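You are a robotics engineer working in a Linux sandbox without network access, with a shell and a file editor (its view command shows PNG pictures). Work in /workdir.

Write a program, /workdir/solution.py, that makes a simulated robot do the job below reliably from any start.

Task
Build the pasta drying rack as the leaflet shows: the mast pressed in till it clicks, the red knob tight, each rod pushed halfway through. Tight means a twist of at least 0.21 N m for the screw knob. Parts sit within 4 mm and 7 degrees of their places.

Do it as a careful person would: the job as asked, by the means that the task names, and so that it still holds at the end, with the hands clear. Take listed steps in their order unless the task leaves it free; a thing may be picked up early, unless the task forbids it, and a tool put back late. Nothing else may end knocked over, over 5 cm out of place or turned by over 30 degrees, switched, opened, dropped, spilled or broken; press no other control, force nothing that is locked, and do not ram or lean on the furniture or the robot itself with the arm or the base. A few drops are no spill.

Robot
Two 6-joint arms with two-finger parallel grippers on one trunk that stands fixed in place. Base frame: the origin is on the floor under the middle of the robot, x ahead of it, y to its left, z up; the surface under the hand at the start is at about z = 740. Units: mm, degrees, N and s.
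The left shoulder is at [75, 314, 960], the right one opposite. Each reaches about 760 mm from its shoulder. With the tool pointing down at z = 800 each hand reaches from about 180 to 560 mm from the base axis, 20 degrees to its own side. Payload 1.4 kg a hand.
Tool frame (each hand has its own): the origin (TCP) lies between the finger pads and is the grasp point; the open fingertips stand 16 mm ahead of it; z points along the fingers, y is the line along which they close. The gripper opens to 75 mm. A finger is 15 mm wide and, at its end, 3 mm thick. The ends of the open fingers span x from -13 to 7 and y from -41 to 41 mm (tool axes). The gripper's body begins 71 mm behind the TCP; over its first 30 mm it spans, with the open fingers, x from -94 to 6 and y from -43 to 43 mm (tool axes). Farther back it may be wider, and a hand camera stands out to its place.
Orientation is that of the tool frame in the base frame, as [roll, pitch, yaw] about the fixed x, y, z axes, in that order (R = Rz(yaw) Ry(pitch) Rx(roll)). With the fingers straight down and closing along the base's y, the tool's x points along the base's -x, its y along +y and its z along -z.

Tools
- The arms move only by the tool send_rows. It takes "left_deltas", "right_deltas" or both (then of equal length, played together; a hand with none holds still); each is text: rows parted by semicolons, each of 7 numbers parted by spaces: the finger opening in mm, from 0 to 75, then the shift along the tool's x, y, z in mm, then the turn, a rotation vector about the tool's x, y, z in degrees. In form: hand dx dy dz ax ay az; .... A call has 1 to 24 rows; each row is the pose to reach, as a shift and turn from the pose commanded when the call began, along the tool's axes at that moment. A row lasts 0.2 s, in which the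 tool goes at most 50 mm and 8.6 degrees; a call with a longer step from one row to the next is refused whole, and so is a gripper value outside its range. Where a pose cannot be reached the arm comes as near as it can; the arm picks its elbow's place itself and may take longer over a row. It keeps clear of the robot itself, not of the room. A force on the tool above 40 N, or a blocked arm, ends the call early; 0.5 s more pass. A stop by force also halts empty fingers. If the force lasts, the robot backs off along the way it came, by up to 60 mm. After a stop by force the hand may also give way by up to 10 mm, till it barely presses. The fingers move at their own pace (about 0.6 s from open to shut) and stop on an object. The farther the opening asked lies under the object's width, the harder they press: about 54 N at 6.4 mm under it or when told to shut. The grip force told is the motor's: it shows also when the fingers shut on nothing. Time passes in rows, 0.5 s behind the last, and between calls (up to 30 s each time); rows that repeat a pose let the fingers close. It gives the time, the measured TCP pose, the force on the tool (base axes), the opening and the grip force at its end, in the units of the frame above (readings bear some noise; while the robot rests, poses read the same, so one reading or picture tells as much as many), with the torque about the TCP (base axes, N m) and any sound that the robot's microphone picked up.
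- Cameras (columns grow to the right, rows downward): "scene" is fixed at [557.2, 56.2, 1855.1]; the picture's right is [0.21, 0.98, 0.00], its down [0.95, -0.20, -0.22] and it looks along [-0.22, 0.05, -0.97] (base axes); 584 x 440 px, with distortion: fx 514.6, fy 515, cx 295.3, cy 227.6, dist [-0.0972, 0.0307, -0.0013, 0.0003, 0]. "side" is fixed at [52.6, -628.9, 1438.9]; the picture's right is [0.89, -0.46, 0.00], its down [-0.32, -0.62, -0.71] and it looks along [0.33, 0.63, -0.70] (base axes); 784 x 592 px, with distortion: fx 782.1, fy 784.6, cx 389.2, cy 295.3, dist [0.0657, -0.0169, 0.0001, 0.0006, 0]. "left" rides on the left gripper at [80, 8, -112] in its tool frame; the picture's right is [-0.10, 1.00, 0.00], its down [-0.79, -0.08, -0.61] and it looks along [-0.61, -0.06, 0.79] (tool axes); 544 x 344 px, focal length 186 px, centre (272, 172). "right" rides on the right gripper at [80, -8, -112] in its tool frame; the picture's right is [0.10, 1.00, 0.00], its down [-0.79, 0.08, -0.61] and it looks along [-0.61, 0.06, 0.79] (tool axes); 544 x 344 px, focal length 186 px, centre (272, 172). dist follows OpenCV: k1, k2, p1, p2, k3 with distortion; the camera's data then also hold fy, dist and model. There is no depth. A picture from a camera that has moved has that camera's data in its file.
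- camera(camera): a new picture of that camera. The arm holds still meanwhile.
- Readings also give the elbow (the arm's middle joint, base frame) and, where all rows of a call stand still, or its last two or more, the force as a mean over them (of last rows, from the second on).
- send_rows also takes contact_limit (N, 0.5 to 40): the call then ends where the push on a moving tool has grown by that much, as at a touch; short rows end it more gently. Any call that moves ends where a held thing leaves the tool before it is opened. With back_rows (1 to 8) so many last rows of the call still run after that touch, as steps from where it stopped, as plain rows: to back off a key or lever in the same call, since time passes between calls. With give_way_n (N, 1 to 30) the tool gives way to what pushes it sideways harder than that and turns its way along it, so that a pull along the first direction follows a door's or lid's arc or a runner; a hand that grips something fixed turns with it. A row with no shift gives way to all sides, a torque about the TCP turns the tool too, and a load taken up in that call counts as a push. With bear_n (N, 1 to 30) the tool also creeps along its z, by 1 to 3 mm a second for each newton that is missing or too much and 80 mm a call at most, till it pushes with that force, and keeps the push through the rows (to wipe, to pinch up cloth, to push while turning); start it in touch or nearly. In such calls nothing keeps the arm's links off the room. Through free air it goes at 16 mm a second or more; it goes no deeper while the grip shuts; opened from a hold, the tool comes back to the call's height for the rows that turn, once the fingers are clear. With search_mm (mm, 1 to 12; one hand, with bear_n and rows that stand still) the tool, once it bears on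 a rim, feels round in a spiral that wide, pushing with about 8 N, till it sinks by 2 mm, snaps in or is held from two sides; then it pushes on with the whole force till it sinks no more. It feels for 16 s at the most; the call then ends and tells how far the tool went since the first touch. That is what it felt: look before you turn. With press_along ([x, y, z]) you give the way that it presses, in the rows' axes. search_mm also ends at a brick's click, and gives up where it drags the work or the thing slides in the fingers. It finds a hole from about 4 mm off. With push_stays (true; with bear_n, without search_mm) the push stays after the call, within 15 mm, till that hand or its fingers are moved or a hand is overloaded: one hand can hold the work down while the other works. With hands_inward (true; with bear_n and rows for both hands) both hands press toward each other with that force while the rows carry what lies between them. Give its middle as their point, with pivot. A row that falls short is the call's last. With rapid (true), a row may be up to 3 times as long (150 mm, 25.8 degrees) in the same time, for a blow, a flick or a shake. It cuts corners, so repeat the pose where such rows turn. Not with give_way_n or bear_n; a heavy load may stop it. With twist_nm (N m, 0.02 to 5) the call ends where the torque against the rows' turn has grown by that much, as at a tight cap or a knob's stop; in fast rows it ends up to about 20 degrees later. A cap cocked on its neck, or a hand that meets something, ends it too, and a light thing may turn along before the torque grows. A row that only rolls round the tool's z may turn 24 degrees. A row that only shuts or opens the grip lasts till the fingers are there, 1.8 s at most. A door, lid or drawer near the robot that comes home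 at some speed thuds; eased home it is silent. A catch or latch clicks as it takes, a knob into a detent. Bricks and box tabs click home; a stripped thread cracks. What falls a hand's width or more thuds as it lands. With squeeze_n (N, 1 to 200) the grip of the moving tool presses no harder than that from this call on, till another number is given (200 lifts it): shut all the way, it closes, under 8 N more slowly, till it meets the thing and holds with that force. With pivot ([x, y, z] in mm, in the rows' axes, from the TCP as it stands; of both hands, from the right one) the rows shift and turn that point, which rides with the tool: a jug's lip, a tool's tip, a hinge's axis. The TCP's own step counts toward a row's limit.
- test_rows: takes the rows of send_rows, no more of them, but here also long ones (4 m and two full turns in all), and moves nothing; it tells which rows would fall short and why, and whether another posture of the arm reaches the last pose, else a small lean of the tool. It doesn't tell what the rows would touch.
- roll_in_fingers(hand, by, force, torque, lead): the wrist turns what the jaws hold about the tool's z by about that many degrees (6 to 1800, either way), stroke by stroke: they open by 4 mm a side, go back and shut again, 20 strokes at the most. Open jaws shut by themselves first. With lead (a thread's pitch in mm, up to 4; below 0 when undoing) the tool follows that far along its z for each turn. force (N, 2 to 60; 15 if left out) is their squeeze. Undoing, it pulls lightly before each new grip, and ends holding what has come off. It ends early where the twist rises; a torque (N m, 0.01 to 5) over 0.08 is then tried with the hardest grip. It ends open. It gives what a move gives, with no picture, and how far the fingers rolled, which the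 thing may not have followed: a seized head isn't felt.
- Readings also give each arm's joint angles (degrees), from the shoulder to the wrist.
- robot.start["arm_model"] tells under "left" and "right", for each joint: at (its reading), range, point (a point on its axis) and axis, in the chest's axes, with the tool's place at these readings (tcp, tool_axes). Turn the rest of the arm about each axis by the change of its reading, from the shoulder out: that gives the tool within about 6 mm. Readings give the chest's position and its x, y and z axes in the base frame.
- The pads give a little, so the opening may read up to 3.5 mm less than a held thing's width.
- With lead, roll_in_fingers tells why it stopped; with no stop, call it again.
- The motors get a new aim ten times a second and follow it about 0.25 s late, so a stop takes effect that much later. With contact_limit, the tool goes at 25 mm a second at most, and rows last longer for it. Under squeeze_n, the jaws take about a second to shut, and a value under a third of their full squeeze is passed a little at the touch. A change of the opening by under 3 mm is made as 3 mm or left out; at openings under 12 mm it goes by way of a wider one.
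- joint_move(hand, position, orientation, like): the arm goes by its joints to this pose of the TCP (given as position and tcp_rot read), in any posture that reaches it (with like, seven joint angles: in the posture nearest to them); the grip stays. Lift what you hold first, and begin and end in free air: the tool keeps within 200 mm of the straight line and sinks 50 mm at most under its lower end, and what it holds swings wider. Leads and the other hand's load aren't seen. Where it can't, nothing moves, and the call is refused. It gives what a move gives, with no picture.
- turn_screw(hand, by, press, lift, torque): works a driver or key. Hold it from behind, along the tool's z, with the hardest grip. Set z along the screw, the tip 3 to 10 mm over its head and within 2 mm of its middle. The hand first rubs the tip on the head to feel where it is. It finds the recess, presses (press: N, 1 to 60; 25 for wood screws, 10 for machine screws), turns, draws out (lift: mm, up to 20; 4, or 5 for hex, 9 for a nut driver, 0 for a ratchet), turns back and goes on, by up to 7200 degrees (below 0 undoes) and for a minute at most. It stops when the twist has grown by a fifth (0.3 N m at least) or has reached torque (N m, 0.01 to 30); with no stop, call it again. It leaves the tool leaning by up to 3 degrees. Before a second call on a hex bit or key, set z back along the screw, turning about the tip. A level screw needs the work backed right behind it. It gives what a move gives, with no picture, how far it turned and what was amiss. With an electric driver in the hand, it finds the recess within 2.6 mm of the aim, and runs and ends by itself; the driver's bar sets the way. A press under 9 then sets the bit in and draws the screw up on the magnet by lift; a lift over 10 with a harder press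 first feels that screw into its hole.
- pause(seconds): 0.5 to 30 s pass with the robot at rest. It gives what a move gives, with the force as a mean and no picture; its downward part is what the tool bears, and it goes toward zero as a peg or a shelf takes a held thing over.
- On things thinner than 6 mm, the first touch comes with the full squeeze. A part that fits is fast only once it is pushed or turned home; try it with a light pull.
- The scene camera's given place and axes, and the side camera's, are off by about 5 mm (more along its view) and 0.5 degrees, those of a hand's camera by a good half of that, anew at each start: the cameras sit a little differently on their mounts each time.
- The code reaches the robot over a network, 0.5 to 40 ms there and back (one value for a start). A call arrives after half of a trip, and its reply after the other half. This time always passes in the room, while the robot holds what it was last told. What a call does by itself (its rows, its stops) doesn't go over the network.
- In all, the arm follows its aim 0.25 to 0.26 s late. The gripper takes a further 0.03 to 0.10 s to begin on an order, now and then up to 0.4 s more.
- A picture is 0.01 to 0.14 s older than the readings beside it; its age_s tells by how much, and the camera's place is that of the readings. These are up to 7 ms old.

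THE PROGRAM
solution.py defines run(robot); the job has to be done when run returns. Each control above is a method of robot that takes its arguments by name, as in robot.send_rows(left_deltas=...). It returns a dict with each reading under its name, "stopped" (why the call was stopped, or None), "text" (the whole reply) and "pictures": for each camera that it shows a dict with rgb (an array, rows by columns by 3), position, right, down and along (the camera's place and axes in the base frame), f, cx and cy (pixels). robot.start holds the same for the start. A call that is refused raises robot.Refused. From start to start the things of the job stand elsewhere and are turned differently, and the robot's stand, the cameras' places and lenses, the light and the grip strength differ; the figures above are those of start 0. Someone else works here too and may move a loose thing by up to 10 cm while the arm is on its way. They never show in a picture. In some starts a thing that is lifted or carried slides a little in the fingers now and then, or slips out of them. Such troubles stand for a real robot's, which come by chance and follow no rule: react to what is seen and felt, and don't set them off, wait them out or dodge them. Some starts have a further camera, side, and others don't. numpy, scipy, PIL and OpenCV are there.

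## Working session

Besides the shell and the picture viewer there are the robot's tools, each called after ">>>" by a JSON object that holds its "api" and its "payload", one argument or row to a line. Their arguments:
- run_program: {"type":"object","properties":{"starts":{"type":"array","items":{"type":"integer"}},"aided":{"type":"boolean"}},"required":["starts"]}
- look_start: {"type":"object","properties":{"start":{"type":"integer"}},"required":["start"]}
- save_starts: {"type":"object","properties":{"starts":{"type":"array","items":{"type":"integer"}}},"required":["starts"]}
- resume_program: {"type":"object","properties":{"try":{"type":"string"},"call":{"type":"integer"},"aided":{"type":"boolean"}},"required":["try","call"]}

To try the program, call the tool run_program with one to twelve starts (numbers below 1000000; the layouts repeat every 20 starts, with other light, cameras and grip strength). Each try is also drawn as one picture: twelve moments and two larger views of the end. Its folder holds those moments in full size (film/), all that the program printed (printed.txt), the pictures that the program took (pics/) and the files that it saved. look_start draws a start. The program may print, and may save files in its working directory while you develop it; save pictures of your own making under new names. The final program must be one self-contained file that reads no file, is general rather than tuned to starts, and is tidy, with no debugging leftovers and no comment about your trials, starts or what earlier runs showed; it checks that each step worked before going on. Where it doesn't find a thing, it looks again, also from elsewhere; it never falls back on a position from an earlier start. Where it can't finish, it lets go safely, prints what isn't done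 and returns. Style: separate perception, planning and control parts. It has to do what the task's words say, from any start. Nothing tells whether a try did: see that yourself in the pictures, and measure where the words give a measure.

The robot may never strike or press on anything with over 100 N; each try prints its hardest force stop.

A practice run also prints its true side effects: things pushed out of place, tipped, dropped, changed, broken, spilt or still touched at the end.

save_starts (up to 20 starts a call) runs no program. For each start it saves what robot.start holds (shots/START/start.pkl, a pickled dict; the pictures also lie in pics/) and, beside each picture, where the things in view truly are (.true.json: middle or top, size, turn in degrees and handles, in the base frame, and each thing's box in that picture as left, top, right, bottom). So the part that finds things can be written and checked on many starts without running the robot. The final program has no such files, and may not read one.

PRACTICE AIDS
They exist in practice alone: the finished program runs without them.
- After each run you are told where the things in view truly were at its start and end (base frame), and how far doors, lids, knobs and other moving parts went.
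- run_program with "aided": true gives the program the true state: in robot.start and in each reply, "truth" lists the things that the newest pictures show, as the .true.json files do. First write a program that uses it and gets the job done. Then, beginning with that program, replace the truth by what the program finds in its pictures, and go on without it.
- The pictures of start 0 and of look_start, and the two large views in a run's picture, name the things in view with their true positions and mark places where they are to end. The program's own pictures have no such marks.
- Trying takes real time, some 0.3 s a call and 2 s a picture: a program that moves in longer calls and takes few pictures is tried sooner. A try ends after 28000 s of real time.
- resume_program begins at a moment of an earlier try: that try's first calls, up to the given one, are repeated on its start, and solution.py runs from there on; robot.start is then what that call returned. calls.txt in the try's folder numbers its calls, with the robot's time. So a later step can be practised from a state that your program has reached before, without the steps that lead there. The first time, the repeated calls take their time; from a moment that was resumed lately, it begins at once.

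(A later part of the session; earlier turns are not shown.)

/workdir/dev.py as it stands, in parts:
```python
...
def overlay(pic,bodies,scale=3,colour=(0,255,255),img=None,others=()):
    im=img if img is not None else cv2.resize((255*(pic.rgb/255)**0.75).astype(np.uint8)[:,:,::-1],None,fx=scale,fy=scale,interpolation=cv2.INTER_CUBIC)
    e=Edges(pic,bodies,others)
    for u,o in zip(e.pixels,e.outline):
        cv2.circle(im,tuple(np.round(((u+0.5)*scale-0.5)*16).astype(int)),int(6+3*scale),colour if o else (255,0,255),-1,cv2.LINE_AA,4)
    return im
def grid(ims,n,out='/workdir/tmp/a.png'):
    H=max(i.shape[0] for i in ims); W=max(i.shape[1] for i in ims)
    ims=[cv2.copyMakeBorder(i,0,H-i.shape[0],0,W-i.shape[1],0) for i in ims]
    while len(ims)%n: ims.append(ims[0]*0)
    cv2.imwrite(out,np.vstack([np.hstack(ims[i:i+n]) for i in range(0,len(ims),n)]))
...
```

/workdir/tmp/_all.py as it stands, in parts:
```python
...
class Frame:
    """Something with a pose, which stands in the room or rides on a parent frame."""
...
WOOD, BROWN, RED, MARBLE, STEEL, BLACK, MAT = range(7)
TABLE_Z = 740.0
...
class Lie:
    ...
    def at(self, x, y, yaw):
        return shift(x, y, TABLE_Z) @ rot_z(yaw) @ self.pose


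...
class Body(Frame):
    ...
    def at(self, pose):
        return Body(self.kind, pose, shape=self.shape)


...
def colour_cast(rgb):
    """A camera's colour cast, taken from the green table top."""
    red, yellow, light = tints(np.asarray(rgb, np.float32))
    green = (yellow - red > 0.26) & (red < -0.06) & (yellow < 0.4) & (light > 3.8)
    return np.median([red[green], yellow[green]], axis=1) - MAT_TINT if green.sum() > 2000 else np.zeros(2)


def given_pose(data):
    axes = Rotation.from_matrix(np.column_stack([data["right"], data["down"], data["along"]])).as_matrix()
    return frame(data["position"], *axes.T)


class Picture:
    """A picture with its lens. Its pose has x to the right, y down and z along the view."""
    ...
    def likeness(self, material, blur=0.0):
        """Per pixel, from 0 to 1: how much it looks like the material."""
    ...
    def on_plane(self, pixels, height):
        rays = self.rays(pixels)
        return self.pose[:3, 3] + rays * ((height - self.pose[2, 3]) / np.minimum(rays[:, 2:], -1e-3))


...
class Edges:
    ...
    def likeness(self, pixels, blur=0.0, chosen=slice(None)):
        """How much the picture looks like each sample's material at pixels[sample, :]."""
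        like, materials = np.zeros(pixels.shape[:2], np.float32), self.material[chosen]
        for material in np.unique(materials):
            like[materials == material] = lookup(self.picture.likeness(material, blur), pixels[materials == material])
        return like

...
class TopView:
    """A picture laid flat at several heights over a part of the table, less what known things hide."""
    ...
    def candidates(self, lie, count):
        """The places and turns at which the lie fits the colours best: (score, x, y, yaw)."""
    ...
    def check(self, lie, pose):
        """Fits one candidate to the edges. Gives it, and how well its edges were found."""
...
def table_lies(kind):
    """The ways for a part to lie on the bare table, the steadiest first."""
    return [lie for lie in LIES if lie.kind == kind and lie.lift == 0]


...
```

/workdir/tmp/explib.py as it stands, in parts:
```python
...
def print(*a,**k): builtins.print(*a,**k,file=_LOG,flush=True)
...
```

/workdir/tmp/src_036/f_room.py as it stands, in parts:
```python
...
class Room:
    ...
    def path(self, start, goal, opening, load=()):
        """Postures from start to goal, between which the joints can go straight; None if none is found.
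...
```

View /workdir/tmp/m135.png

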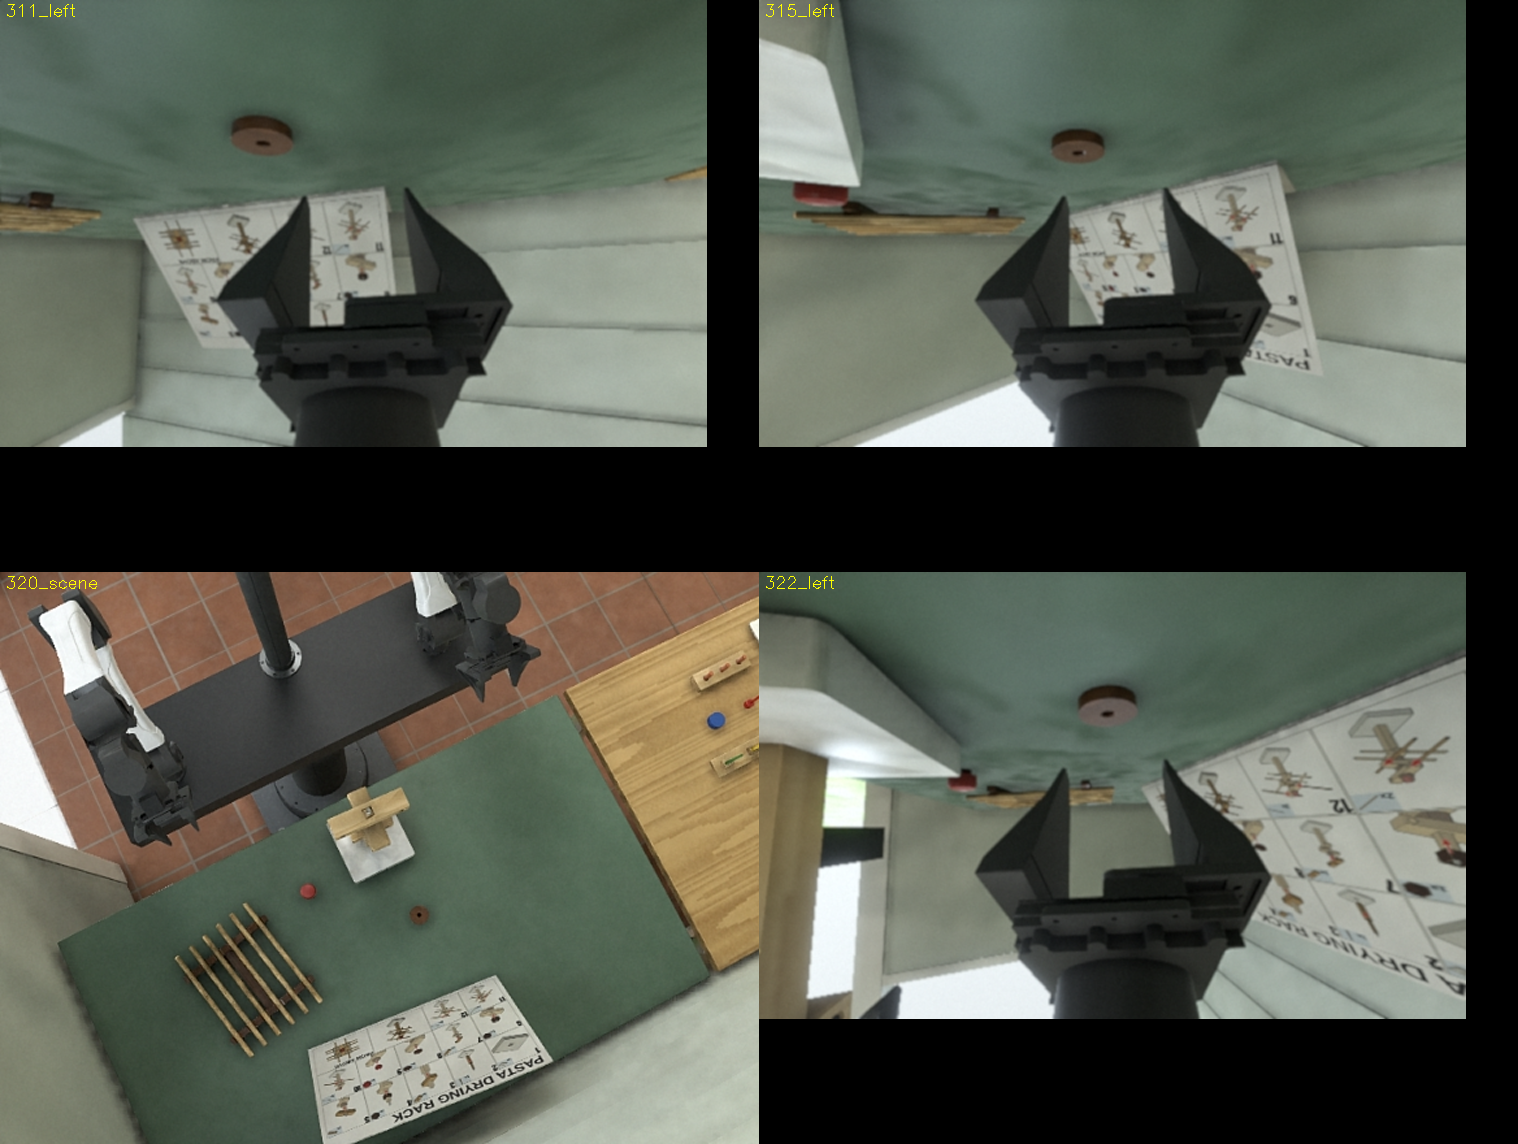

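```bash
cd /workdir; cat src/e_finder.py src/l_job.py; sed -n 1,60p dev.py
```

```text
# =====================================================================================
# Perception: finding parts that lie on the table
# =====================================================================================

CELL = 3.0
WHOLE_TABLE = (90.0, -850.0), (1080.0, 850.0)
LYING_SIGMA = np.array([6, 6, 0.15, 0.1, 0.1, 8])


@functools.cache
def probes(lie):
    """Points round a lying part's footprint (less the mast's steel stud), just inside and just outside it: (sector, point, xy)."""
    half = int(lie.size[:2].max() / 2) + 12
    footprint = np.zeros((2 * half + 1, 2 * half + 1), np.uint8)
    for solid in SHAPES[lie.kind].solids[:-1 if lie.kind == "mast" else None]:
        corners = np.round(place(lie.pose, solid.corners)[:, :2] + half).astype(np.int32)
        cv2.fillConvexPoly(footprint, cv2.convexHull(corners), 1)
    rings = []
    for image, gap in ((footprint, 3.5), (1 - footprint, 5.0)):
        ring = np.argwhere(np.abs(cv2.distanceTransform(image, cv2.DIST_L2, 5) - gap - 0.5) <= 0.5)[:, ::-1] - half
        length, width = lie.size[:2] / 2
        at_end = np.abs(ring[:, 0]) - length > np.abs(ring[:, 1]) - width - 1
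        quarter = 2 + (ring[:, 0] > 0) + 2 * (ring[:, 1] > 0)
        sector = np.where(at_end, ring[:, 0] > 0, quarter)
        if lie.kind == "mast":
            sector = np.where((ring[:, 0] < ring[:, 0].min() + 9) | (ring[:, 0] > ring[:, 0].max() - 9), ring[:, 0] > 0, quarter)
        members = [ring[sector == k] for k in range(6)]
        members = [m[np.argsort(np.arctan2(*(m - m.mean(0) * 0.5).T))] for m in members]
        rings.append(np.array([m[((np.arange(6) + 0.5) * len(m) / 6).astype(int)] for m in members]))
    return rings


class TopView:
    """A picture laid flat at several heights over a part of the table, less what known things hide."""

    def __init__(self, picture, known, window=WHOLE_TABLE):
        self.picture, self.known, self.origin = picture, list(known), np.array(window[0])
        self.grid = np.stack(np.meshgrid(*(np.arange(low, high, CELL) for low, high in zip(*window)), indexing="ij"), -1)
        coarse = np.stack(np.meshgrid(*(np.arange(1.0, size, 3) for size in picture.size)), -1)
        eye, spots = picture.pose[:3, 3], picture.on_plane(coarse, TABLE_Z)
        spots = eye + unit(spots - eye) * np.minimum(np.linalg.norm(spots - eye, axis=1), 2500)[:, None]
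        small = [body for body in known if body.kind != "leaflet"]
        masks = hidden(eye, spots, picture.screens + [b for b in known if b.kind == "leaflet"], 3), hidden(eye, spots, small, 1)
        self.screened, self.taken = (cv2.resize(mask.reshape(coarse.shape[:2]).astype(np.float32), tuple(picture.size))
                                     for mask in masks)
        self._pixels = {}

    def flat(self, image, height):
        if height not in self._pixels:
            pixels, inside = self.picture.project(np.dstack([self.grid, np.full(self.grid.shape[:2], height)]))
            self._pixels[height] = np.where(inside[..., None], pixels, -9).astype(np.float32)
        return cv2.remap(image, self._pixels[height], None, cv2.INTER_LINEAR)

    def mat(self):
        return self.flat(self.picture.likeness(MAT) * (1 - self.screened), TABLE_Z)

    def table_span(self):
        """The least and the greatest x and y of the largest stretch of table top; None if there is none."""
        mat = cv2.morphologyEx((self.mat() > 0.6).astype(np.uint8), cv2.MORPH_OPEN, np.ones((7, 7)))
        labels = cv2.connectedComponents(cv2.dilate(mat | (self.flat(self.screened, TABLE_Z) > 0.5), np.ones((9, 9))))[1]
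        if not mat.any():
            return None
        cells = np.argwhere(mat & (labels == np.bincount(labels[mat > 0]).argmax()))
        return self.origin + CELL * np.percentile(cells, (0.05, 99.95), axis=0)

    def leaflet(self, table):
        """The leaflet, by its white sheet with the table top before it and beside it; None if it doesn't show."""
        mat, paper = (self.picture.likeness(material) * (1 - self.screened) for material in (MAT, MARBLE))
        pad, across = 100, np.linspace(-200, 200, 21)
        floor, sheet = np.pad(self.flat(mat - paper, TABLE_Z), pad), np.pad(self.flat(paper - mat, TABLE_Z + 10), pad)
        cells = np.argwhere((np.roll(floor, 3, 0) > 0.4) & (np.roll(sheet, -4, 0) > 0.3))
        ahead = self.origin[0] + CELL * (cells[:, 0] - pad)
        cells = cells[(table[0, 0] + 200 < ahead) & (ahead < table[1, 0] - 90)]
        best = 0.9, None
        for yaw in np.arange(-30, 31, 1.5) if len(cells) else ():
            def mean(image, forward, aside):
                spots = np.stack(np.broadcast_arrays(forward, aside), -1) @ rot_z(yaw)[:2, :2].T
                return image[tuple((cells[:, None] + np.round(spots / CELL).astype(int)).transpose(2, 0, 1))].mean(1)
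            score = mean(floor, -7, across) + mean(sheet, 13, across) + 0.3 * mean(floor, 8, np.array([-240, -224, 224, 240]))
            if score.max() > best[0]:
                best = score.max(), shift(*self.origin + CELL * (cells[score.argmax()] - pad), TABLE_Z) @ rot_z(yaw)
        return None if best[1] is None else Body("leaflet", best[1] @ rot_y(30))

    def candidates(self, lie, count):
        """The places and turns at which the lie fits the colours best: (score, x, y, yaw)."""
        like = self.picture.likeness(SHAPES[lie.kind].material) * (1 - self.screened) * (1 - self.taken)
        low, middle, high = (self.flat(like, height) for height in lie.heights)
        unseen = 1 - self.flat(1 - self.screened, lie.heights[1])
        inside = cv2.GaussianBlur(middle, (0, 0), 0.4) + 0.3 * unseen
        outside = np.minimum(low, high) + 0.15 * unseen
        likely = cv2.dilate(middle, np.ones((7, 7) if lie.size[1] > 20 and lie.size[2] > 10 else (3, 3))) > 0.5
        likely &= cv2.blur(self.mat(), (int(lie.size[1] / CELL) + 25,) * 2) > 0.08
        cells = np.argwhere(likely)
        if not len(cells):
            return []
        pad = int(lie.size[:2].max() / CELL)
        inside, outside = np.pad(inside, pad), np.pad(outside, pad)
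        strides = np.array([inside.shape[1], 1])
        index, inside, outside = (cells + pad) @ strides, inside.ravel(), outside.ravel()
        best, best_yaw = np.zeros(len(cells)), np.zeros(len(cells))
        for yaw in np.arange(0, max(lie.period, 1), min(15, 540 / lie.size[0])):
            within, without = (np.round(ring @ rot_z(yaw)[:2, :2].T / CELL).astype(int) @ strides for ring in probes(lie))
            hopeful = np.flatnonzero(inside[index[:, None] + within[:, 3]].mean(1) > 0.45)
            at = index[hopeful, None, None]
            sectors = inside[at + within].mean(2) - outside[at + without].mean(2)
            score = 0.65 * sectors.mean(1) + 0.35 * sectors.min(1)
            better = score > best[hopeful]
            best[hopeful[better]], best_yaw[hopeful[better]] = score[better], yaw
        found, places = [], self.origin + cells * CELL
        while len(found) < count and best.max() > 0.52:
            k = best.argmax()
            found.append((best[k], *places[k], best_yaw[k]))
            off = np.abs((places - places[k]) @ rot_z(best_yaw[k])[:2, :2])
            best[(off < lie.size[:2] / 2 + 8).all(1)] = 0
        return found

    def check(self, lie, pose):
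        """Fits one candidate to the edges. Gives it, and how well its edges were found."""
        estimator, body = Estimator(), Body(lie.kind, pose)
        estimator.restart(body, pose, LYING_SIGMA, axes=shift(*body.middle))
        picture = self.picture.frozen()
        reach = int(np.clip(5 * picture.focal[0] / np.linalg.norm(body.middle - picture.pose[:3, 3]), 3, 8))
        edges = estimator.fit([picture], [body], self.known, (reach, 2))[0]
        share, count = edges.support()
        whole = Edges(picture.bare(), [body]).outline.sum()
        holes = edges.misses(0.7)[1][edges.inner] > 0.06
        share *= min(1, count / max(0.6 * whole, 8))
        return body.at(body.pose), share, holes.mean() if len(holes) > 3 else 0.8, self._filling(body)

    def _filling(self, body):
        """How well the body's colour fills its outline and how far the table top shows round it."""
        picture, eye = self.picture, self.picture.pose[:3, 3]
        corners = picture.project(place(body.pose, body.shape.corners))[0]
        low, high = np.maximum(corners.min(0) - 6, 0), np.minimum(corners.max(0) + 6, picture.size)
        if (high - low).min() < 3:
            return 0.0
        stride = max(1.0, np.sqrt(np.prod(high - low) / 4000))
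        pixels = np.stack(np.meshgrid(*(np.arange(a, b, stride) for a, b in zip(low, high))), -1)
        covered = hidden(eye, eye + 3000 * unit(picture.rays(pixels)), [body], 0).reshape(pixels.shape[:2]).astype(np.uint8)
        near, far = (cv2.dilate(covered, np.ones((n, n))) for n in (3, 7))
        plain = 1 - np.maximum(lookup(self.screened, pixels), lookup(self.taken, pixels))
        alike, mat = (lookup(picture.likeness(material), pixels) for material in (body.shape.material, MAT))
        holed = np.maximum(alike, 0.8 * (1 - mat) * ramp(lookup(picture.light, pixels), 4.2, 3.8))
        shares = [(like * area * plain).sum() / ((area * plain).sum() + 1)
                  for like, area in ((holed, covered), (np.maximum(mat, 0.65 * (1 - alike)), far - near))]
        return shares[0] * shares[1]


def overlap(a, b):
    """Whether two bodies take up the same room."""
    for one, other in ((a, b), (b, a)):
        points = np.vstack([solid.middle + (solid.corners - solid.middle) * share for solid in one.shape.solids
                            for share in np.linspace(0, 0.9, 10)])
        points = place(inverse(other.pose) @ one.pose, points)
        if min(solid.clearance(points).min() for solid in other.shape.solids) < -3:
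            return True
    return False


def find_parts(picture, kinds, known, window=WHOLE_TABLE, any_lie=False):
    """Finds as many as it can of the kinds, which may repeat. Gives (body, lie) for each."""
    kinds, found = list(kinds), []
    while kinds:
        view, offers = TopView(picture, known + [body for body, _ in found], window), []
        for lie in LIES:
            if lie.kind in kinds and (lie.usual or any_lie):
                for score, *spot in view.candidates(lie, kinds.count(lie.kind) + 2):
                    body, share, holes, filling = view.check(lie, lie.at(*spot))
                    note('   offer', lie.kind, lie.usual, body.middle, np.array([score, share, holes, filling]), level=2)  # dev
                    if lie.kind == "knob" and holes > 0.85:  # Its outline is much the same either way up, so its hole counts.
                        share += 0.4
                    if share > 0.8 and holes > 0.72 and filling > 0.55:
                        offers.append((score + share + filling + 0.3 * holes + 0.05 * lie.usual, body, lie))
        before = len(found)
        for _, body, lie in sorted(offers, key=lambda offer: -offer[0]):
            if body.kind in kinds and not any(overlap(body, other) for other in known + [b for b, _ in found]):
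                kinds.remove(body.kind)
                found.append((body, lie))
        if len(found) == before:
            break
    return found


# =====================================================================================
# The job
# =====================================================================================

TRIES, ROD_TOLERANCES = 8, (2.9, 2.9, 3.2, 3.5, 3.8)


class Job:
    """The steps of the leaflet."""

    def __init__(self, robot):
        self.fitter = Fitter(robot)
        self.bench, self.foot, self.mast, self.stack, self.rods, self.lengthwise = self.fitter.bench, None, None, [], [], 0

    def steps(self):
        """Each step's name, and what does it."""
        yield "find the parts", self.fitter.survey
        yield "make room for the rack", self.make_room
        yield "press the mast in", self.raise_mast
        yield "set the rack within reach", self.place_rack
        for level, kind in enumerate(STACK[:-1]):
            yield f"put the {kind} on", functools.partial(self.stack_up, level)
        yield "set the knob on", self.set_knob
        yield "tighten the knob", self.tighten_knob
        for level, number in itertools.product((0, 2, 4), (0, 1)):
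            yield f"push rod {number + 1} through the {STACK[level]}", functools.partial(self.thread_rod, level, number)
        yield "see that the rods are halfway through", self.check_rods

    def attempt(self, name, step):
        """Tells whether the step was done within some tries."""
        for failures in range(TRIES):
            try:
                if failures or self.bench.astray:
                    self.fitter.recover(afresh=failures > 0 and failures % 2 == 0)
                step()
                return True
            except Exception as trouble:
                print(f"Setback at '{name}': {trouble}")  # final only
                note(f"SETBACK at '{name}': {trouble}", '' if isinstance(trouble, Setback) else traceback.format_exc(), [f.name for f in traceback.extract_tb(trouble.__traceback__)])  # dev only
        return False

    def do(self):
        steps = list(self.steps())
        del steps[:getattr(self, 'done', 0)]  # dev
        while steps and self.attempt(*steps[0]):
            self.done = getattr(self, 'done', 0) + 1; note('DONE', steps[0][0]); save_state(self, 'step%02d' % self.done)  # dev
            steps.pop(0)
        self.fitter.stand_down()
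        print("Not done: " + "; ".join(name for name, _ in steps) if steps else "The rack is built.")

    def make_room(self):
        """Lays the parts elsewhere that the rack would keep the hands from."""
        foot = self.fitter.find("foot")[0]
        racks = [Body("rack", goal, shape=BUILT_RACK) for goal in work_places(foot, self.bench.table, [], self.bench.fittings)[:1]]
        for part in [part for part in self.bench.lies if part.kind in STACK]:
            rooms = self.bench.rooms()
            if graspability(rooms, part, [foot], racks) < min(graspability(rooms, part) - 8, GOOD_PLAN):
                with contextlib.suppress(Unplannable):
                    self.fitter.clear_away(part, racks)

    def raise_mast(self):
        self.foot = self.fitter.find("foot")[0]
        self.mast = self.fitter.mount("mast", into_foot(self.foot), self.fitter.press).part

    def place_rack(self):
        fitter, bench = self.fitter, self.bench
        loose = [part for part in bench.lies if part is not self.foot]
        for goal in work_places(self.foot, bench.table, loose, bench.fittings)[:12]:
            sweep, rooms = swept(self.foot, goal), bench.rooms()
            blocking = in_the_way(sweep, loose)
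            plan = best_slide([room.without(blocking) for room in rooms], self.bench.rack, goal)
            note('goal', goal[:2, 3], heading(goal[:3, 0]), 'from', self.foot.middle, heading(self.foot.pose[:3, 0]), [b.kind for b in blocking], plan and (plan.score, plan.side))  # dev
            if plan and all(graspability(rooms, part) > HOPELESS for part in blocking):
                for part in blocking:
                    fitter.clear_away(part, sweep)
                fitter.slide(self.foot, plan, goal)
                break
        self.lengthwise = 90 * (abs(self.mast.pose[1, 1]) > abs(self.mast.pose[1, 0]))

    def seat(self, level):
        kind = STACK[level]
        yaws = range(0, 360, 15 if kind in ROUND else 90)
        if kind in BLOCK_LENGTH:
            yaws = self.lengthwise + 90 * (kind == "medium block") + np.array([0, 180])
        return onto_mast(self.mast, level, yaws, self.bench.rack)

    def stack_up(self, level):
        self.stack.append(self.fitter.mount(STACK[level], self.seat(level), self.fitter.lower).part)

    def set_knob(self):
        self.stack.append(self.fitter.mount("knob", self.seat(len(STACK) - 1), self.fitter.start_thread).part)

    def tighten_knob(self):
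        winder = Winder(self.fitter, self.foot, self.stack[-1])
        held = winder.tighten()
        self.bench.unsettle(self.foot, 2, 3)
        for part in self.stack:
            self.fitter.estimator.loosen(part, (0.2, 0.2, 0.2, 0, 0, 1.5))
        self.bench.observe(winder.arm.side, "scene")
        if held <= LEAST_TWIST:
            raise Setback("the knob doesn't hold")
        print(f"The knob holds against a twist of {held:.2f} N m.")

    def thread_rod(self, level, number):
        """Of a block's two holes, the one farther from the rods' side comes first."""
        block = self.stack[level]
        ends = sorted((1, -1), key=lambda end: -np.linalg.norm(rod_hole(block, end)[:3, 3] - SHOULDERS["right"][:3, 3]))
        self.rods.append(self.fitter.mount("rod", through_block(block, ends[number], self.bench.rack), self.fitter.centre))

    def check_rods(self):
        """Measures all the rods from above, with the hands clear, and sets right any that is off its middle."""
        for tolerance in ROD_TOLERANCES:
            for joint in self.rods:
                self.fitter.estimator.loosen(joint.part, (0, 0, 2.5, 0, 0, 0))
            self.bench.jolt(1, 1)
            self.fitter.look_round(thorough=False)
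            worst = max(self.rods, key=lambda joint: abs(joint.left))
            note('rods', np.array([joint.left for joint in self.rods]))  # dev
            if abs(worst.left) < tolerance:
                return
            with contextlib.suppress(Unplannable):
                self.fitter.recentre(worst)
        raise Setback("a rod is off its middle")


def run(robot):
    Job(robot).do()
import glob,pickle,json,sys,os
import numpy as np
np.set_printoptions(precision=2,suppress=True,linewidth=220)
import build
_src=build.source(True); open('/workdir/tmp/_all.py','w').write(_src); G={'__name__':'sol'}; exec(compile(_src,'/workdir/tmp/_all.py','exec'),G)
globals().update({k:v for k,v in G.items() if not k.startswith('__')}); Dev=G['_Dev']
NAMES={'marble foot':'foot','rack mast':'mast','short cross block':'short block','medium cross block':'medium block','long cross block':'long block','square spacer':'spacer','round collar':'collar','screw knob':'knob','drying rod':'rod','rod rest':'rest'}
def truth_bodies(things):
    out=[]
    for t in things:
        k=NAMES.get(t['name'])
        if k not in SHAPES: continue
        P=shift(*t['centre'])@rot_z(t['yaw'])
        if t['tilt']>45: P=P@rot_x(-90)
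        out.append(Body(k,P@shift(*-SHAPES[k].middle)))
    return out
def overlay(pic,bodies,scale=3,colour=(0,255,255),img=None,others=()):
    im=img if img is not None else cv2.resize((255*(pic.rgb/255)**0.75).astype(np.uint8)[:,:,::-1],None,fx=scale,fy=scale,interpolation=cv2.INTER_CUBIC)
    e=Edges(pic,bodies,others)
    for u,o in zip(e.pixels,e.outline):
        cv2.circle(im,tuple(np.round(((u+0.5)*scale-0.5)*16).astype(int)),int(6+3*scale),colour if o else (255,0,255),-1,cv2.LINE_AA,4)
    return im
def grid(ims,n,out='/workdir/tmp/a.png'):
    H=max(i.shape[0] for i in ims); W=max(i.shape[1] for i in ims)
    ims=[cv2.copyMakeBorder(i,0,H-i.shape[0],0,W-i.shape[1],0) for i in ims]
    while len(ims)%n: ims.append(ims[0]*0)
    cv2.imwrite(out,np.vstack([np.hstack(ims[i:i+n]) for i in range(0,len(ims),n)]))
def read_pose(o,h):
    T=shift(*o[h+'_position']); T[:3,:3]=Rotation.from_euler('xyz',o[h+'_tcp_rot'],degrees=True).as_matrix(); return T
def read_log(run):
    f=open(f'/workdir/runs/{run}/log.pkl','rb'); st=pickle.load(f); log=[]
    if isinstance(st,tuple): return st
    while True:
        try: log.append(pickle.load(f))
        except Exception: return st,log
def walk(run):
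    st,log=read_log(run); cur=dict(st); out=[]
    for n,k,o in log:
        cur=dict(cur); cur.update(o); out.append((n,k,cur))
    return st,out
class Replay:
    """Gives back the logged replies from call n+1 on."""
    Refused=Exception
    def __init__(s,run): s.start,s.log=read_log(run); s.first=int(open(f'/workdir/runs/{run}/first.txt').read())
    def __getattr__(s,name):
        def call(**k):
            Dev.n+=1; n,kk,o=s.log[Dev.n-s.first]; assert n==name,(n,name); return o
        return call
def redo(run,n,replay=None):
    f=glob.glob(f'/workdir/runs/{run}/st/%04d_*'%n)[0]; w,name,a,k=load_state(f,replay or Replay(run)); cwd=os.getcwd(); os.chdir('/workdir/tmp')
    try: return w,getattr(w,name)(*a,**k)
    finally: os.chdir(cwd)
def plot(panels,out='/workdir/tmp/a.png',W=1100,H=220):
    ims=[]
    for title,series in panels:
        im=np.full((H,W,3),255,np.uint8); series=[np.asarray(s,float) for s in series]; lo=min(np.nanmin(s) for s in series); hi=max(np.nanmax(s) for s in series)+1e-9
        for s,c in zip(series,[(200,0,0),(0,0,220),(0,150,0),(0,150,200),(150,0,150)]):
            pts=np.column_stack([np.linspace(10,W-10,len(s)),H-10-(s-lo)/(hi-lo)*(H-30)]).astype(np.int32); cv2.polylines(im,[pts],False,c,1,cv2.LINE_AA)
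            for p in pts: cv2.circle(im,tuple(p),2,c,-1)
        cv2.putText(im,'%s  [%.2f, %.2f]'%(title,lo,hi),(10,14),0,.5,(0,0,0)); im[-1]=0; ims.append(im)
```

```bash
cd /workdir; sed -n 1,290p src/d_vision.py; grep -n "barred" -r src
```

```text
# =====================================================================================
# Perception: pictures, edges and the fitting of poses to them
# =====================================================================================

MAT_TINT = np.array([-0.185, 0.185])
OUTLINE_BIAS = 0.15


def ramp(value, low, high):
    return np.clip((value - low) / (high - low), 0, 1)


def tints(rgb):
    """Log ratios red/green and green/blue, and log brightness."""
    logs = np.log(cv2.GaussianBlur(rgb, (0, 0), 0.7) + 4)
    return logs[..., 0] - logs[..., 1], logs[..., 1] - logs[..., 2], logs.mean(-1)


def colour_cast(rgb):
    """A camera's colour cast, taken from the green table top."""
    red, yellow, light = tints(np.asarray(rgb, np.float32))
    green = (yellow - red > 0.26) & (red < -0.06) & (yellow < 0.4) & (light > 3.8)
    return np.median([red[green], yellow[green]], axis=1) - MAT_TINT if green.sum() > 2000 else np.zeros(2)


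def given_pose(data):
    axes = Rotation.from_matrix(np.column_stack([data["right"], data["down"], data["along"]])).as_matrix()
    return frame(data["position"], *axes.T)


class Picture:
    """A picture with its lens. Its pose has x to the right, y down and z along the view."""

    def __init__(self, camera, data, cast=(0.0, 0.0)):
        self.camera, self.pose = camera, camera.pose
        self.focal = np.array([data["f"], data.get("fy", data["f"])], float)
        self.centre = np.array([data["cx"], data["cy"]], float) - 0.5
        self.dist = np.asarray(data.get("dist", np.zeros(5)), float)
        self.rgb = np.asarray(data["rgb"], np.float32)
        self.size = np.array(self.rgb.shape[1::-1])
        red, yellow, self.light = tints(self.rgb)
        self.red, self.yellow = red - np.float32(cast[0]), yellow - np.float32(cast[1])
        self.screens = []
        self._maps = {}

    def frozen(self):
        """The picture with a camera that no fit moves."""
        picture = copy.copy(self)
        picture.camera, picture.screens = Frame(self.pose), [body.at(body.pose) for body in self.screens]
        return picture

    def blank(self):
        """The picture's lens alone, to tell what the camera would see."""
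        picture = copy.copy(self)
        picture.rgb = picture.red = picture.yellow = picture.light = picture._maps = None
        return picture

    def bare(self):
        picture = copy.copy(self)
        picture.screens = []
        return picture

    def likeness(self, material, blur=0.0):
        """Per pixel, from 0 to 1: how much it looks like the material."""
        if (material, blur) not in self._maps:
            red, yellow, light = self.red, self.yellow, self.light
            if blur:
                like = cv2.GaussianBlur(self.likeness(material), (0, 0), blur)
            elif material == WOOD:
                like = (ramp(red, -0.03, 0.05) * ramp(red + yellow, 0.2, 0.33) * ramp(red - 0.25 * yellow, 0.2, 0.13)
                        * ramp(light, 2.9, 3.4))
            elif material == BROWN:
                like = (ramp(red, 0.04, 0.18) * ramp(red - 0.25 * yellow + 0.12 * (4.2 - light), 0.06, 0.15)
                        * ramp(red - yellow, 0.42, 0.25) * ramp(light, 5.0, 4.7))
                fringe = cv2.dilate(cv2.blur(like, (2, 2)), np.ones((5, 5))) * ramp(red, -0.06, 0.04) * ramp(light, 5.0, 4.7)
                like = np.maximum(like, fringe)
            elif material == RED:
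                like = ramp(red - 0.6 * yellow, 0.15, 0.4)
            elif material == MARBLE:
                like = ramp(yellow - red, 0.27, 0.15) * ramp(red + yellow, 0.33, 0.2) * ramp(light, 4.1, 4.6)
            elif material == BLACK:
                like = ramp(np.hypot(red, yellow), 0.2, 0.1) * ramp(light, 4.75, 4.4)
            elif material == MAT:
                like = ramp(red, -0.04, -0.11) * ramp(yellow - red, 0.12, 0.24)
            else:
                like = np.full(red.shape, 0.5)
            self._maps[material, blur] = like.astype(np.float32)
        return self._maps[material, blur]

    def pixels(self, local):
        xy = local[..., :2] / np.maximum(local[..., 2:], 1e-3)
        if self.dist.any():
            k1, k2, p1, p2, k3 = self.dist
            x, y = np.clip(xy[..., 0], -3, 3), np.clip(xy[..., 1], -3, 3)
            r2 = x * x + y * y
            s = np.minimum(r2, 1.2)
            gain = 1 + s * (k1 + s * (k2 + s * k3))
            xy = np.stack([x * gain + 2 * p1 * x * y + p2 * (r2 + 2 * x * x),
                           y * gain + p1 * (r2 + 2 * y * y) + 2 * p2 * x * y], -1)
        return np.clip(xy * self.focal + self.centre, -3e3, 3e3)

    def project(self, points):
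        """Pixels of points, and whether they lie in the picture."""
        local = (points - self.pose[:3, 3]) @ self.pose[:3, :3]
        pixels = self.pixels(local)
        return pixels, (local[..., 2] > 15) & ((pixels > 3) & (pixels < self.size - 4)).all(-1)

    def slopes(self, points):
        """Pixels of points, and their change for a millimetre along each base axis."""
        pixels = self.project(points[:, None] + np.vstack([np.zeros(3), np.eye(3) * 0.01]))[0]
        return pixels[:, 0], (pixels[:, 1:] - pixels[:, :1]) * 100

    def rays(self, pixels):
        lens = np.array([[self.focal[0], 0, self.centre[0]], [0, self.focal[1], self.centre[1]], [0, 0, 1]])
        xy = cv2.undistortPoints(np.asarray(pixels, float).reshape(-1, 1, 2), lens, self.dist).reshape(-1, 2)
        return np.column_stack([xy, np.ones(len(xy))]) @ self.pose[:3, :3].T

    def on_plane(self, pixels, height):
        rays = self.rays(pixels)
        return self.pose[:3, 3] + rays * ((height - self.pose[2, 3]) / np.minimum(rays[:, 2:], -1e-3))


def lookup(image, pixels):
    pixels = np.ascontiguousarray(pixels, np.float32)
    return cv2.remap(image, pixels, None, cv2.INTER_LINEAR, borderMode=cv2.BORDER_REPLICATE)


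def hidden(eye, points, bodies, grow=-0.6):
    """Which points some body hides from the eye."""
    covered = np.zeros(len(points), bool)
    if not len(points):
        return covered
    ways = points - eye
    lengths = (ways * ways).sum(1)
    for body in bodies:
        pose = body.pose
        for solid in body.shape.solids:
            to_middle = place(pose, solid.middle) - eye
            along = ways @ to_middle
            share = np.clip(along / lengths, 0, 1)
            miss = share * (share * lengths - 2 * along) + to_middle @ to_middle
            near = np.flatnonzero((miss < (solid.radius + abs(grow)) ** 2) & ~covered)
            if len(near):
                back = inverse(pose)
                covered[near] = solid.entry(place(back, eye), place(back, points[near]), grow) < 1
    return covered


class Edges:
    """The edge samples of some bodies that a picture should show, and the edges that it does show near them."""

    def __init__(self, picture, bodies, others=()):
        self.picture, self.bodies = picture, list(bodies)
        columns = [np.concatenate(c) for c in zip(*(self._facing(k, body) for k, body in enumerate(self.bodies)))]
        eye = picture.pose[:3, 3]
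        keep = ~hidden(eye, columns[0], self.bodies + [b for b in others if b not in self.bodies])
        keep[keep] = ~hidden(eye, columns[0][keep], picture.screens, 1.5)
        points, self.local, along, out, self.outline, self.inner, self.material, self.owner = (c[keep] for c in columns)
        self.pixels, slopes = picture.slopes(points)
        tangent = unit(np.einsum("nk,nkd->nd", along, slopes))
        self.normal = tangent[:, ::-1] * (1, -1)
        self.normal *= np.sign(np.einsum("nk,nkd,nd->n", out, slopes, self.normal))[:, None]

    def _facing(self, number, body):
        shape, pose = body.shape, body.pose
        to_eye = unit(place(inverse(pose), self.picture.pose[:3, 3]) - shape.point)
        front_a, front_b = (to_eye * shape.face_a).sum(1), (to_eye * shape.face_b).sum(1)
        lesser, greater = np.minimum(front_a, front_b), np.maximum(front_a, front_b)
        corner, limb = unit(shape.face_a + shape.face_b), shape.side != 0
        out = unit(cross(shape.along, to_eye))
        out *= np.where(limb, shape.side, np.sign((out * corner).sum(1) + 1e-9))[:, None]
        crease = ~limb & ~shape.inner & (lesser > 0.15)
        outline = limb | (~shape.inner & (lesser < 0.02) & (greater > 0.02))
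        local = shape.point + np.where(crease[:, None], corner, out) * shape.radius[:, None]
        points = place(pose, local)
        use = (crease | outline | (shape.inner & (front_a > 0.3))) & (np.abs((to_eye * shape.along).sum(1)) < 0.97)
        use &= self.picture.project(points)[1]
        return (points[use], local[use], shape.along[use] @ pose[:3, :3].T, out[use] @ pose[:3, :3].T, outline[use],
                shape.inner[use], shape.materials[use], np.full(use.sum(), number))

    def __len__(self):
        return len(self.owner)

    def points(self):
        poses = np.array([body.pose for body in self.bodies])[self.owner]
        return np.einsum("nij,nj->ni", poses[:, :3, :3], self.local) + poses[:, :3, 3]

    def likeness(self, pixels, blur=0.0, chosen=slice(None)):
        """How much the picture looks like each sample's material at pixels[sample, :]."""
        like, materials = np.zeros(pixels.shape[:2], np.float32), self.material[chosen]
        for material in np.unique(materials):
            like[materials == material] = lookup(self.picture.likeness(material, blur), pixels[materials == material])
        return like

    def search(self, reach):
        """Notes the three likeliest edges within reach of each sample: their offsets and their merits."""
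        if not len(self):
            self.merit = self.found = np.zeros((0, 3))
            return
        steps = np.arange(-reach - 2.5, reach + 2.6, 0.5)
        line = self.pixels[:, None] + steps[:, None] * self.normal[:, None]
        aside = (self.normal[:, ::-1] * (0.8, -0.8))[:, None]
        colour = sum(lookup(self.picture.rgb, line + k * aside) for k in (-1, 0, 1)) / 3
        change = colour[:, 2:] + np.roll(colour, -1, 1)[:, 2:] * 0.5 - colour[:, :-2] - np.roll(colour, 1, 1)[:, :-2] * 0.5
        grey = change.mean(-1, keepdims=True)
        strength = np.sqrt(grey[..., 0] ** 2 + 1.5 * ((change - grey) ** 2).sum(-1))
        like = self.likeness(line)
        before, here, after = strength[:, 3:-5], strength[:, 4:-4], strength[:, 5:-3]
        inside, outside = np.maximum(like[:, 2:-8], like[:, :-10]), np.minimum(like[:, 8:-2], like[:, 10:])
        fitting = np.where(self.outline[:, None], (0.08 + inside) * (1.08 - 0.75 * outside),
                           np.where(self.inner[:, None], 0.4 * inside, 0.5 * np.minimum(inside, outside)))
        fitting[self.material == STEEL] = 0.5
        contrast = here / (0.12 * colour.mean(-1)[:, 5:-5] + 6)
        merit = np.where((here >= before) & (here > after), fitting * contrast ** 2 / (1 + contrast ** 2), 0)
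        offset = steps[5:-5] + 0.25 * (after - before) / np.maximum(2 * here - before - after, 1e-3)
        best = np.argsort(-merit, axis=1)[:, :3]
        self.merit = np.take_along_axis(merit, best, 1)
        self.found = np.where(self.merit > 0, np.take_along_axis(offset, best, 1), 0)

    def misses(self, spread):
        """Per sample: its distance in pixels from its edge, the trust in that, and the distance's slope."""
        points = self.points()
        pixels, slopes = self.picture.slopes(points)
        gaps = (((pixels - self.pixels) * self.normal).sum(1) - OUTLINE_BIAS * self.outline)[:, None] - self.found
        odds = self.merit * np.exp(-0.5 * (gaps / spread) ** 2)
        total = odds.sum(1) + 1e-9
        trust = total / (total + 0.12) * (odds * self.merit).sum(1) / total
        return (odds * gaps).sum(1) / total, trust, np.einsum("nkd,nd->nk", slopes, self.normal), points

    def _outline_of(self, bodies):
        numbers = [number for number, body in enumerate(self.bodies) if body in bodies or not bodies]
        return self.outline & (self.material != STEEL) & np.isin(self.owner, numbers)

    def support(self, *bodies):
        """The share of the bodies' (or of all) outline samples that lie on a fitting edge, and how many such samples there are."""
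        mine = self._outline_of(bodies)
        return ((self.misses(0.7)[1][mine] > 0.1).mean(), int(mine.sum())) if mine.any() else (0.0, 0)

    def belies(self, body):
        """Whether the table top shows where the body is thought to be."""
        (share, count), mine = self.support(body), self._outline_of([body])
        if share >= 0.4 or count < (40 if body.kind == "foot" else 16) or np.ptp(self.pixels[mine], axis=0).max() < 12:
            return False
        return lookup(self.picture.likeness(MAT), (self.pixels - 2 * self.normal)[mine, None]).mean() > 0.3


def evidence(found, bodies):
    """How well the edges that were found bear out the bodies' poses: about the number of samples for them less those against."""
    total = 0.0
    for edges, body in itertools.product(found, bodies):
        if len(edges) and body in edges.bodies:
            mine = (edges.owner == edges.bodies.index(body)) & (edges.material != STEEL)
            hits = np.minimum(edges.misses(0.6)[1] / np.where(edges.outline, 0.25, 0.12), 1)
            total += np.where(edges.outline, hits - 0.5, 0.7 * hits - 0.2)[mine].sum()
    return total


class Estimator:
    """One joint Gaussian over the arms' errors, the cameras' places and the parts' poses."""

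    EDGE_SIGMA = 0.6
    SHARED_SIGMA = np.array([0.12, 0.12, 0.2])

    def __init__(self):
        self.frames, self.covariance = [], np.zeros((0, 0))

    def add(self, frame, sigma):
        start, sigma = len(self.covariance), np.ravel(sigma)
        frame.slot = slice(start, start + len(sigma))
        self.frames.append(frame)
        self.covariance = np.pad(self.covariance, (0, len(sigma)))
        self.covariance[frame.slot, frame.slot] = np.diag(sigma ** 2)
        return frame

    def loosen(self, frame, sigma, axes=None):
        """Adds doubt: along and about the frame's own axes, or those of the pose that is given as axes."""
        change = np.eye(6) if axes is None else np.linalg.solve(adjoint(frame.pose), adjoint(axes))
        self.covariance[frame.slot, frame.slot] += (change * np.square(sigma)) @ change.T

    def restart(self, frame, pose, sigma, parent=None, axes=None):
        """Forgets what was known of the frame and puts it at the pose."""
        if frame.slot is None:
            self.add(frame, np.zeros(6))
        frame.parent, frame.offset = parent, pose if parent is None else inverse(parent.pose) @ pose
        self.covariance[frame.slot], self.covariance[:, frame.slot] = 0, 0
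        self.loosen(frame, sigma, axes)

    def fade(self, hand, travel):
src/f_room.py:82:        gaps = np.min([gaps.min(1), *((travel(angles, barred) - 30) / 2 for barred in self.hand.barred)], axis=0)
src/c_arm.py:90:        self.trail, self.strain, self.barred = np.zeros(6), np.zeros(6), []
src/j_skills.py:44:            arm.hand.barred.append(angles)
src/h_control.py:114:                    self.hand.barred.append(self.hand.angles)
```

```bash
cd /workdir; cat > tmp/c135.py <<'E'
from dev import *
from PIL import Image
R='/workdir/runs/038_start135/pics/'
ims=[]
def load(n):
    d=json.load(open(R+n+'.json')); d['rgb']=np.array(Image.open(R+n+'.png').convert('RGB')); return d
first=sorted(glob.glob(R+'*_left.png'))[:2]; print(first)
cast=colour_cast(load(os.path.basename(first[0])[:-4])['rgb']); print(cast)
for n,px in (('311_left',(201,104)),('315_left',(245,112)),('322_left',(268,102)),('346_left',(268,102))):
    d=load(n); p=Picture(Frame(given_pose(d)),d,cast)
    for dy in (-11,-3,7): print(n,dy,np.array([p.red[px[1]+dy,px[0]+10],p.yellow[px[1]+dy,px[0]+10],p.light[px[1]+dy,px[0]+10],p.likeness(BROWN)[px[1]+dy,px[0]+10]]))
    lie=table_lies('collar')[0]; spot=p.on_plane(np.array([px],float),TABLE_Z+6)[0]; print(spot)
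    v=TopView(p,[],(spot[:2]-100,spot[:2]+100)); b,*r=v.check(lie,lie.at(*spot[:2],0)); print(b.middle,np.array(r),v.candidates(lie,2))
    im=overlay(p,[b],scale=4)[ (px[1]-40)*4:(px[1]+40)*4,(px[0]-50)*4:(px[0]+50)*4]
    lk=cv2.resize((255*p.likeness(BROWN)).astype(np.uint8),None,fx=4,fy=4)[ (px[1]-40)*4:(px[1]+40)*4,(px[0]-50)*4:(px[0]+50)*4]
    ims+=[im,np.dstack([lk]*3)]
grid(ims,4)
E
./py tmp/c135.py; grep -n "cast" src/h_control.py; sed -n 60,95p src/f_room.py
```

```text
['/workdir/runs/038_start135/pics/000_left.png', '/workdir/runs/038_start135/pics/007_left.png']
[-0.03 -0.00]
311_left -11 [0.26 0.39 3.50 1.00]
311_left -3 [0.28 0.24 4.20 1.00]
311_left 7 [0.24 0.20 4.34 1.00]
[566.20 41.14 746.00]
[568.43 39.72 744.54] [0.59 0.75 0.59] [(np.float64(0.7584971189498901), np.float64(571.199939386169), np.float64(37.1363501789248), np.float64(0.0))]
315_left -11 [0.10 0.27 3.75 1.00]
315_left -3 [0.28 0.26 3.95 1.00]
315_left 7 [0.23 0.21 4.34 1.00]
[560.20 -1.74 746.00]
[561.05 -4.37 744.54] [0.59 0.83 0.60] [(np.float64(0.7768287658691406), np.float64(565.204410221731), np.float64(-8.739528035357097), np.float64(0.0))]
322_left -11 [0.35 0.51 3.12 1.00]
322_left -3 [0.13 0.06 4.52 1.00]
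322_left 7 [0.13 0.06 4.61 0.12]
[554.27 -3.09 746.00]
[553.87 -6.91 744.52] [0.48 0.33 0.47] [(np.float64(0.6548397541046143), np.float64(556.266249486013), np.float64(-4.0905914936983265), np.float64(0.0))]
346_left -11 [0.38 0.47 3.26 1.00]
346_left -3 [0.13 0.06 4.58 0.17]
346_left 7 [0.12 0.06 4.63 0.09]
[553.87 -6.14 746.00]
[553.37 -6.27 744.51] [0.50 0.42 0.45] [(np.float64(0.6776765584945679), np.float64(555.8734266283501), np.float64(-1.1407261494696286), np.float64(0.0))]
223:        self.cameras, self.casts, self.heard = {}, {}, ""
226:            self.casts[name] = colour_cast(data["rgb"])
244:        return self.screened(Picture(self.cameras[name], data, self.casts[name]))
            return np.concatenate([self.clearance(part, opening, load, touch, floor) for part in np.array_split(angles, 2)])
        middles, radii = arm_balls(self.hand, np.nan_to_num(angles), opening, load)
        number = np.arange(len(radii))
        first_link = len(radii) - sum(len(balls) for balls in LINK_BALLS.values())
        is_load, is_link = (number >= first_link - len(load)) & (number < first_link), number >= first_link
        upper_arm = is_link & (number < first_link + len(LINK_BALLS[1]))
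        is_tip = (number < FINGER_BALLS) & (radii < 4.2)
        radii = radii + np.where(is_link, 8, np.where(is_load | (number < FINGER_BALLS), 0, 2))
        gaps, squares = np.full(middles.shape[:2], FAR), (middles ** 2).sum(-1)
        low, high = middles.min((0, 1)), middles.max((0, 1))
        for body, middle, radius, planes in self.solids:
            if np.linalg.norm(middle - np.clip(middle, low, high)) < radius + FAR + radii.max():
                near = squares - 2 * middles @ middle + middle @ middle < (radius + radii + FAR) ** 2
                near[:, (is_load & (body in touch)) | (upper_arm & (body is STAND))] = False
                if body.kind == "table" and not floor:
                    near[:, is_load | is_tip] = False
                near = np.nonzero(near)
                gaps[near] = np.minimum(gaps[near], (planes[:, :3] @ middles[near].T + planes[:, 3:]).max(0) - radii[near[1]])
        far_out = is_load | ((number < first_link - len(load)) & (number >= first_link - len(load) - 3))
        for mine, own in ((far_out, is_link), ((number < first_link) & (number % 3 == 0), upper_arm)):
            between = np.linalg.norm(middles[:, mine, None] - middles[:, None, own], axis=-1) - radii[own]
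            gaps[:, mine] = np.minimum(gaps[:, mine], between.min(-1) - radii[mine] + TRANSIT_MARGIN)
        gaps = np.min([gaps.min(1), *((travel(angles, barred) - 30) / 2 for barred in self.hand.barred)], axis=0)
        return np.where(np.isnan(angles).any(1), -99.0, gaps)

    def path(self, start, goal, opening, load=()):
        """Postures from start to goal, between which the joints can go straight; None if none is found.

        Near its ends the path may be as tight as they are. A narrower one is taken only if there is no wide one.
        """
        ends = np.array([start, goal])
        gaps, leeway = self.clearance(ends, opening, load), min(self.hand.leeway(ends).min(), 3) - 0.1
        poses = self.hand.pose_at(ends)
        hints = np.vstack([*map(self.hand.angles_for, (shift(0, 0, 70) @ poses, poses @ shift(0, 0, -70), shift(0, 0, 150) @ poses)),
                           ends - (0, 15, 5, 0, 0, 0), ends - (0, 35, -10, 0, 0, 0), [np.r_[end[0], FOLDED[1:]] for end in ends]])
```

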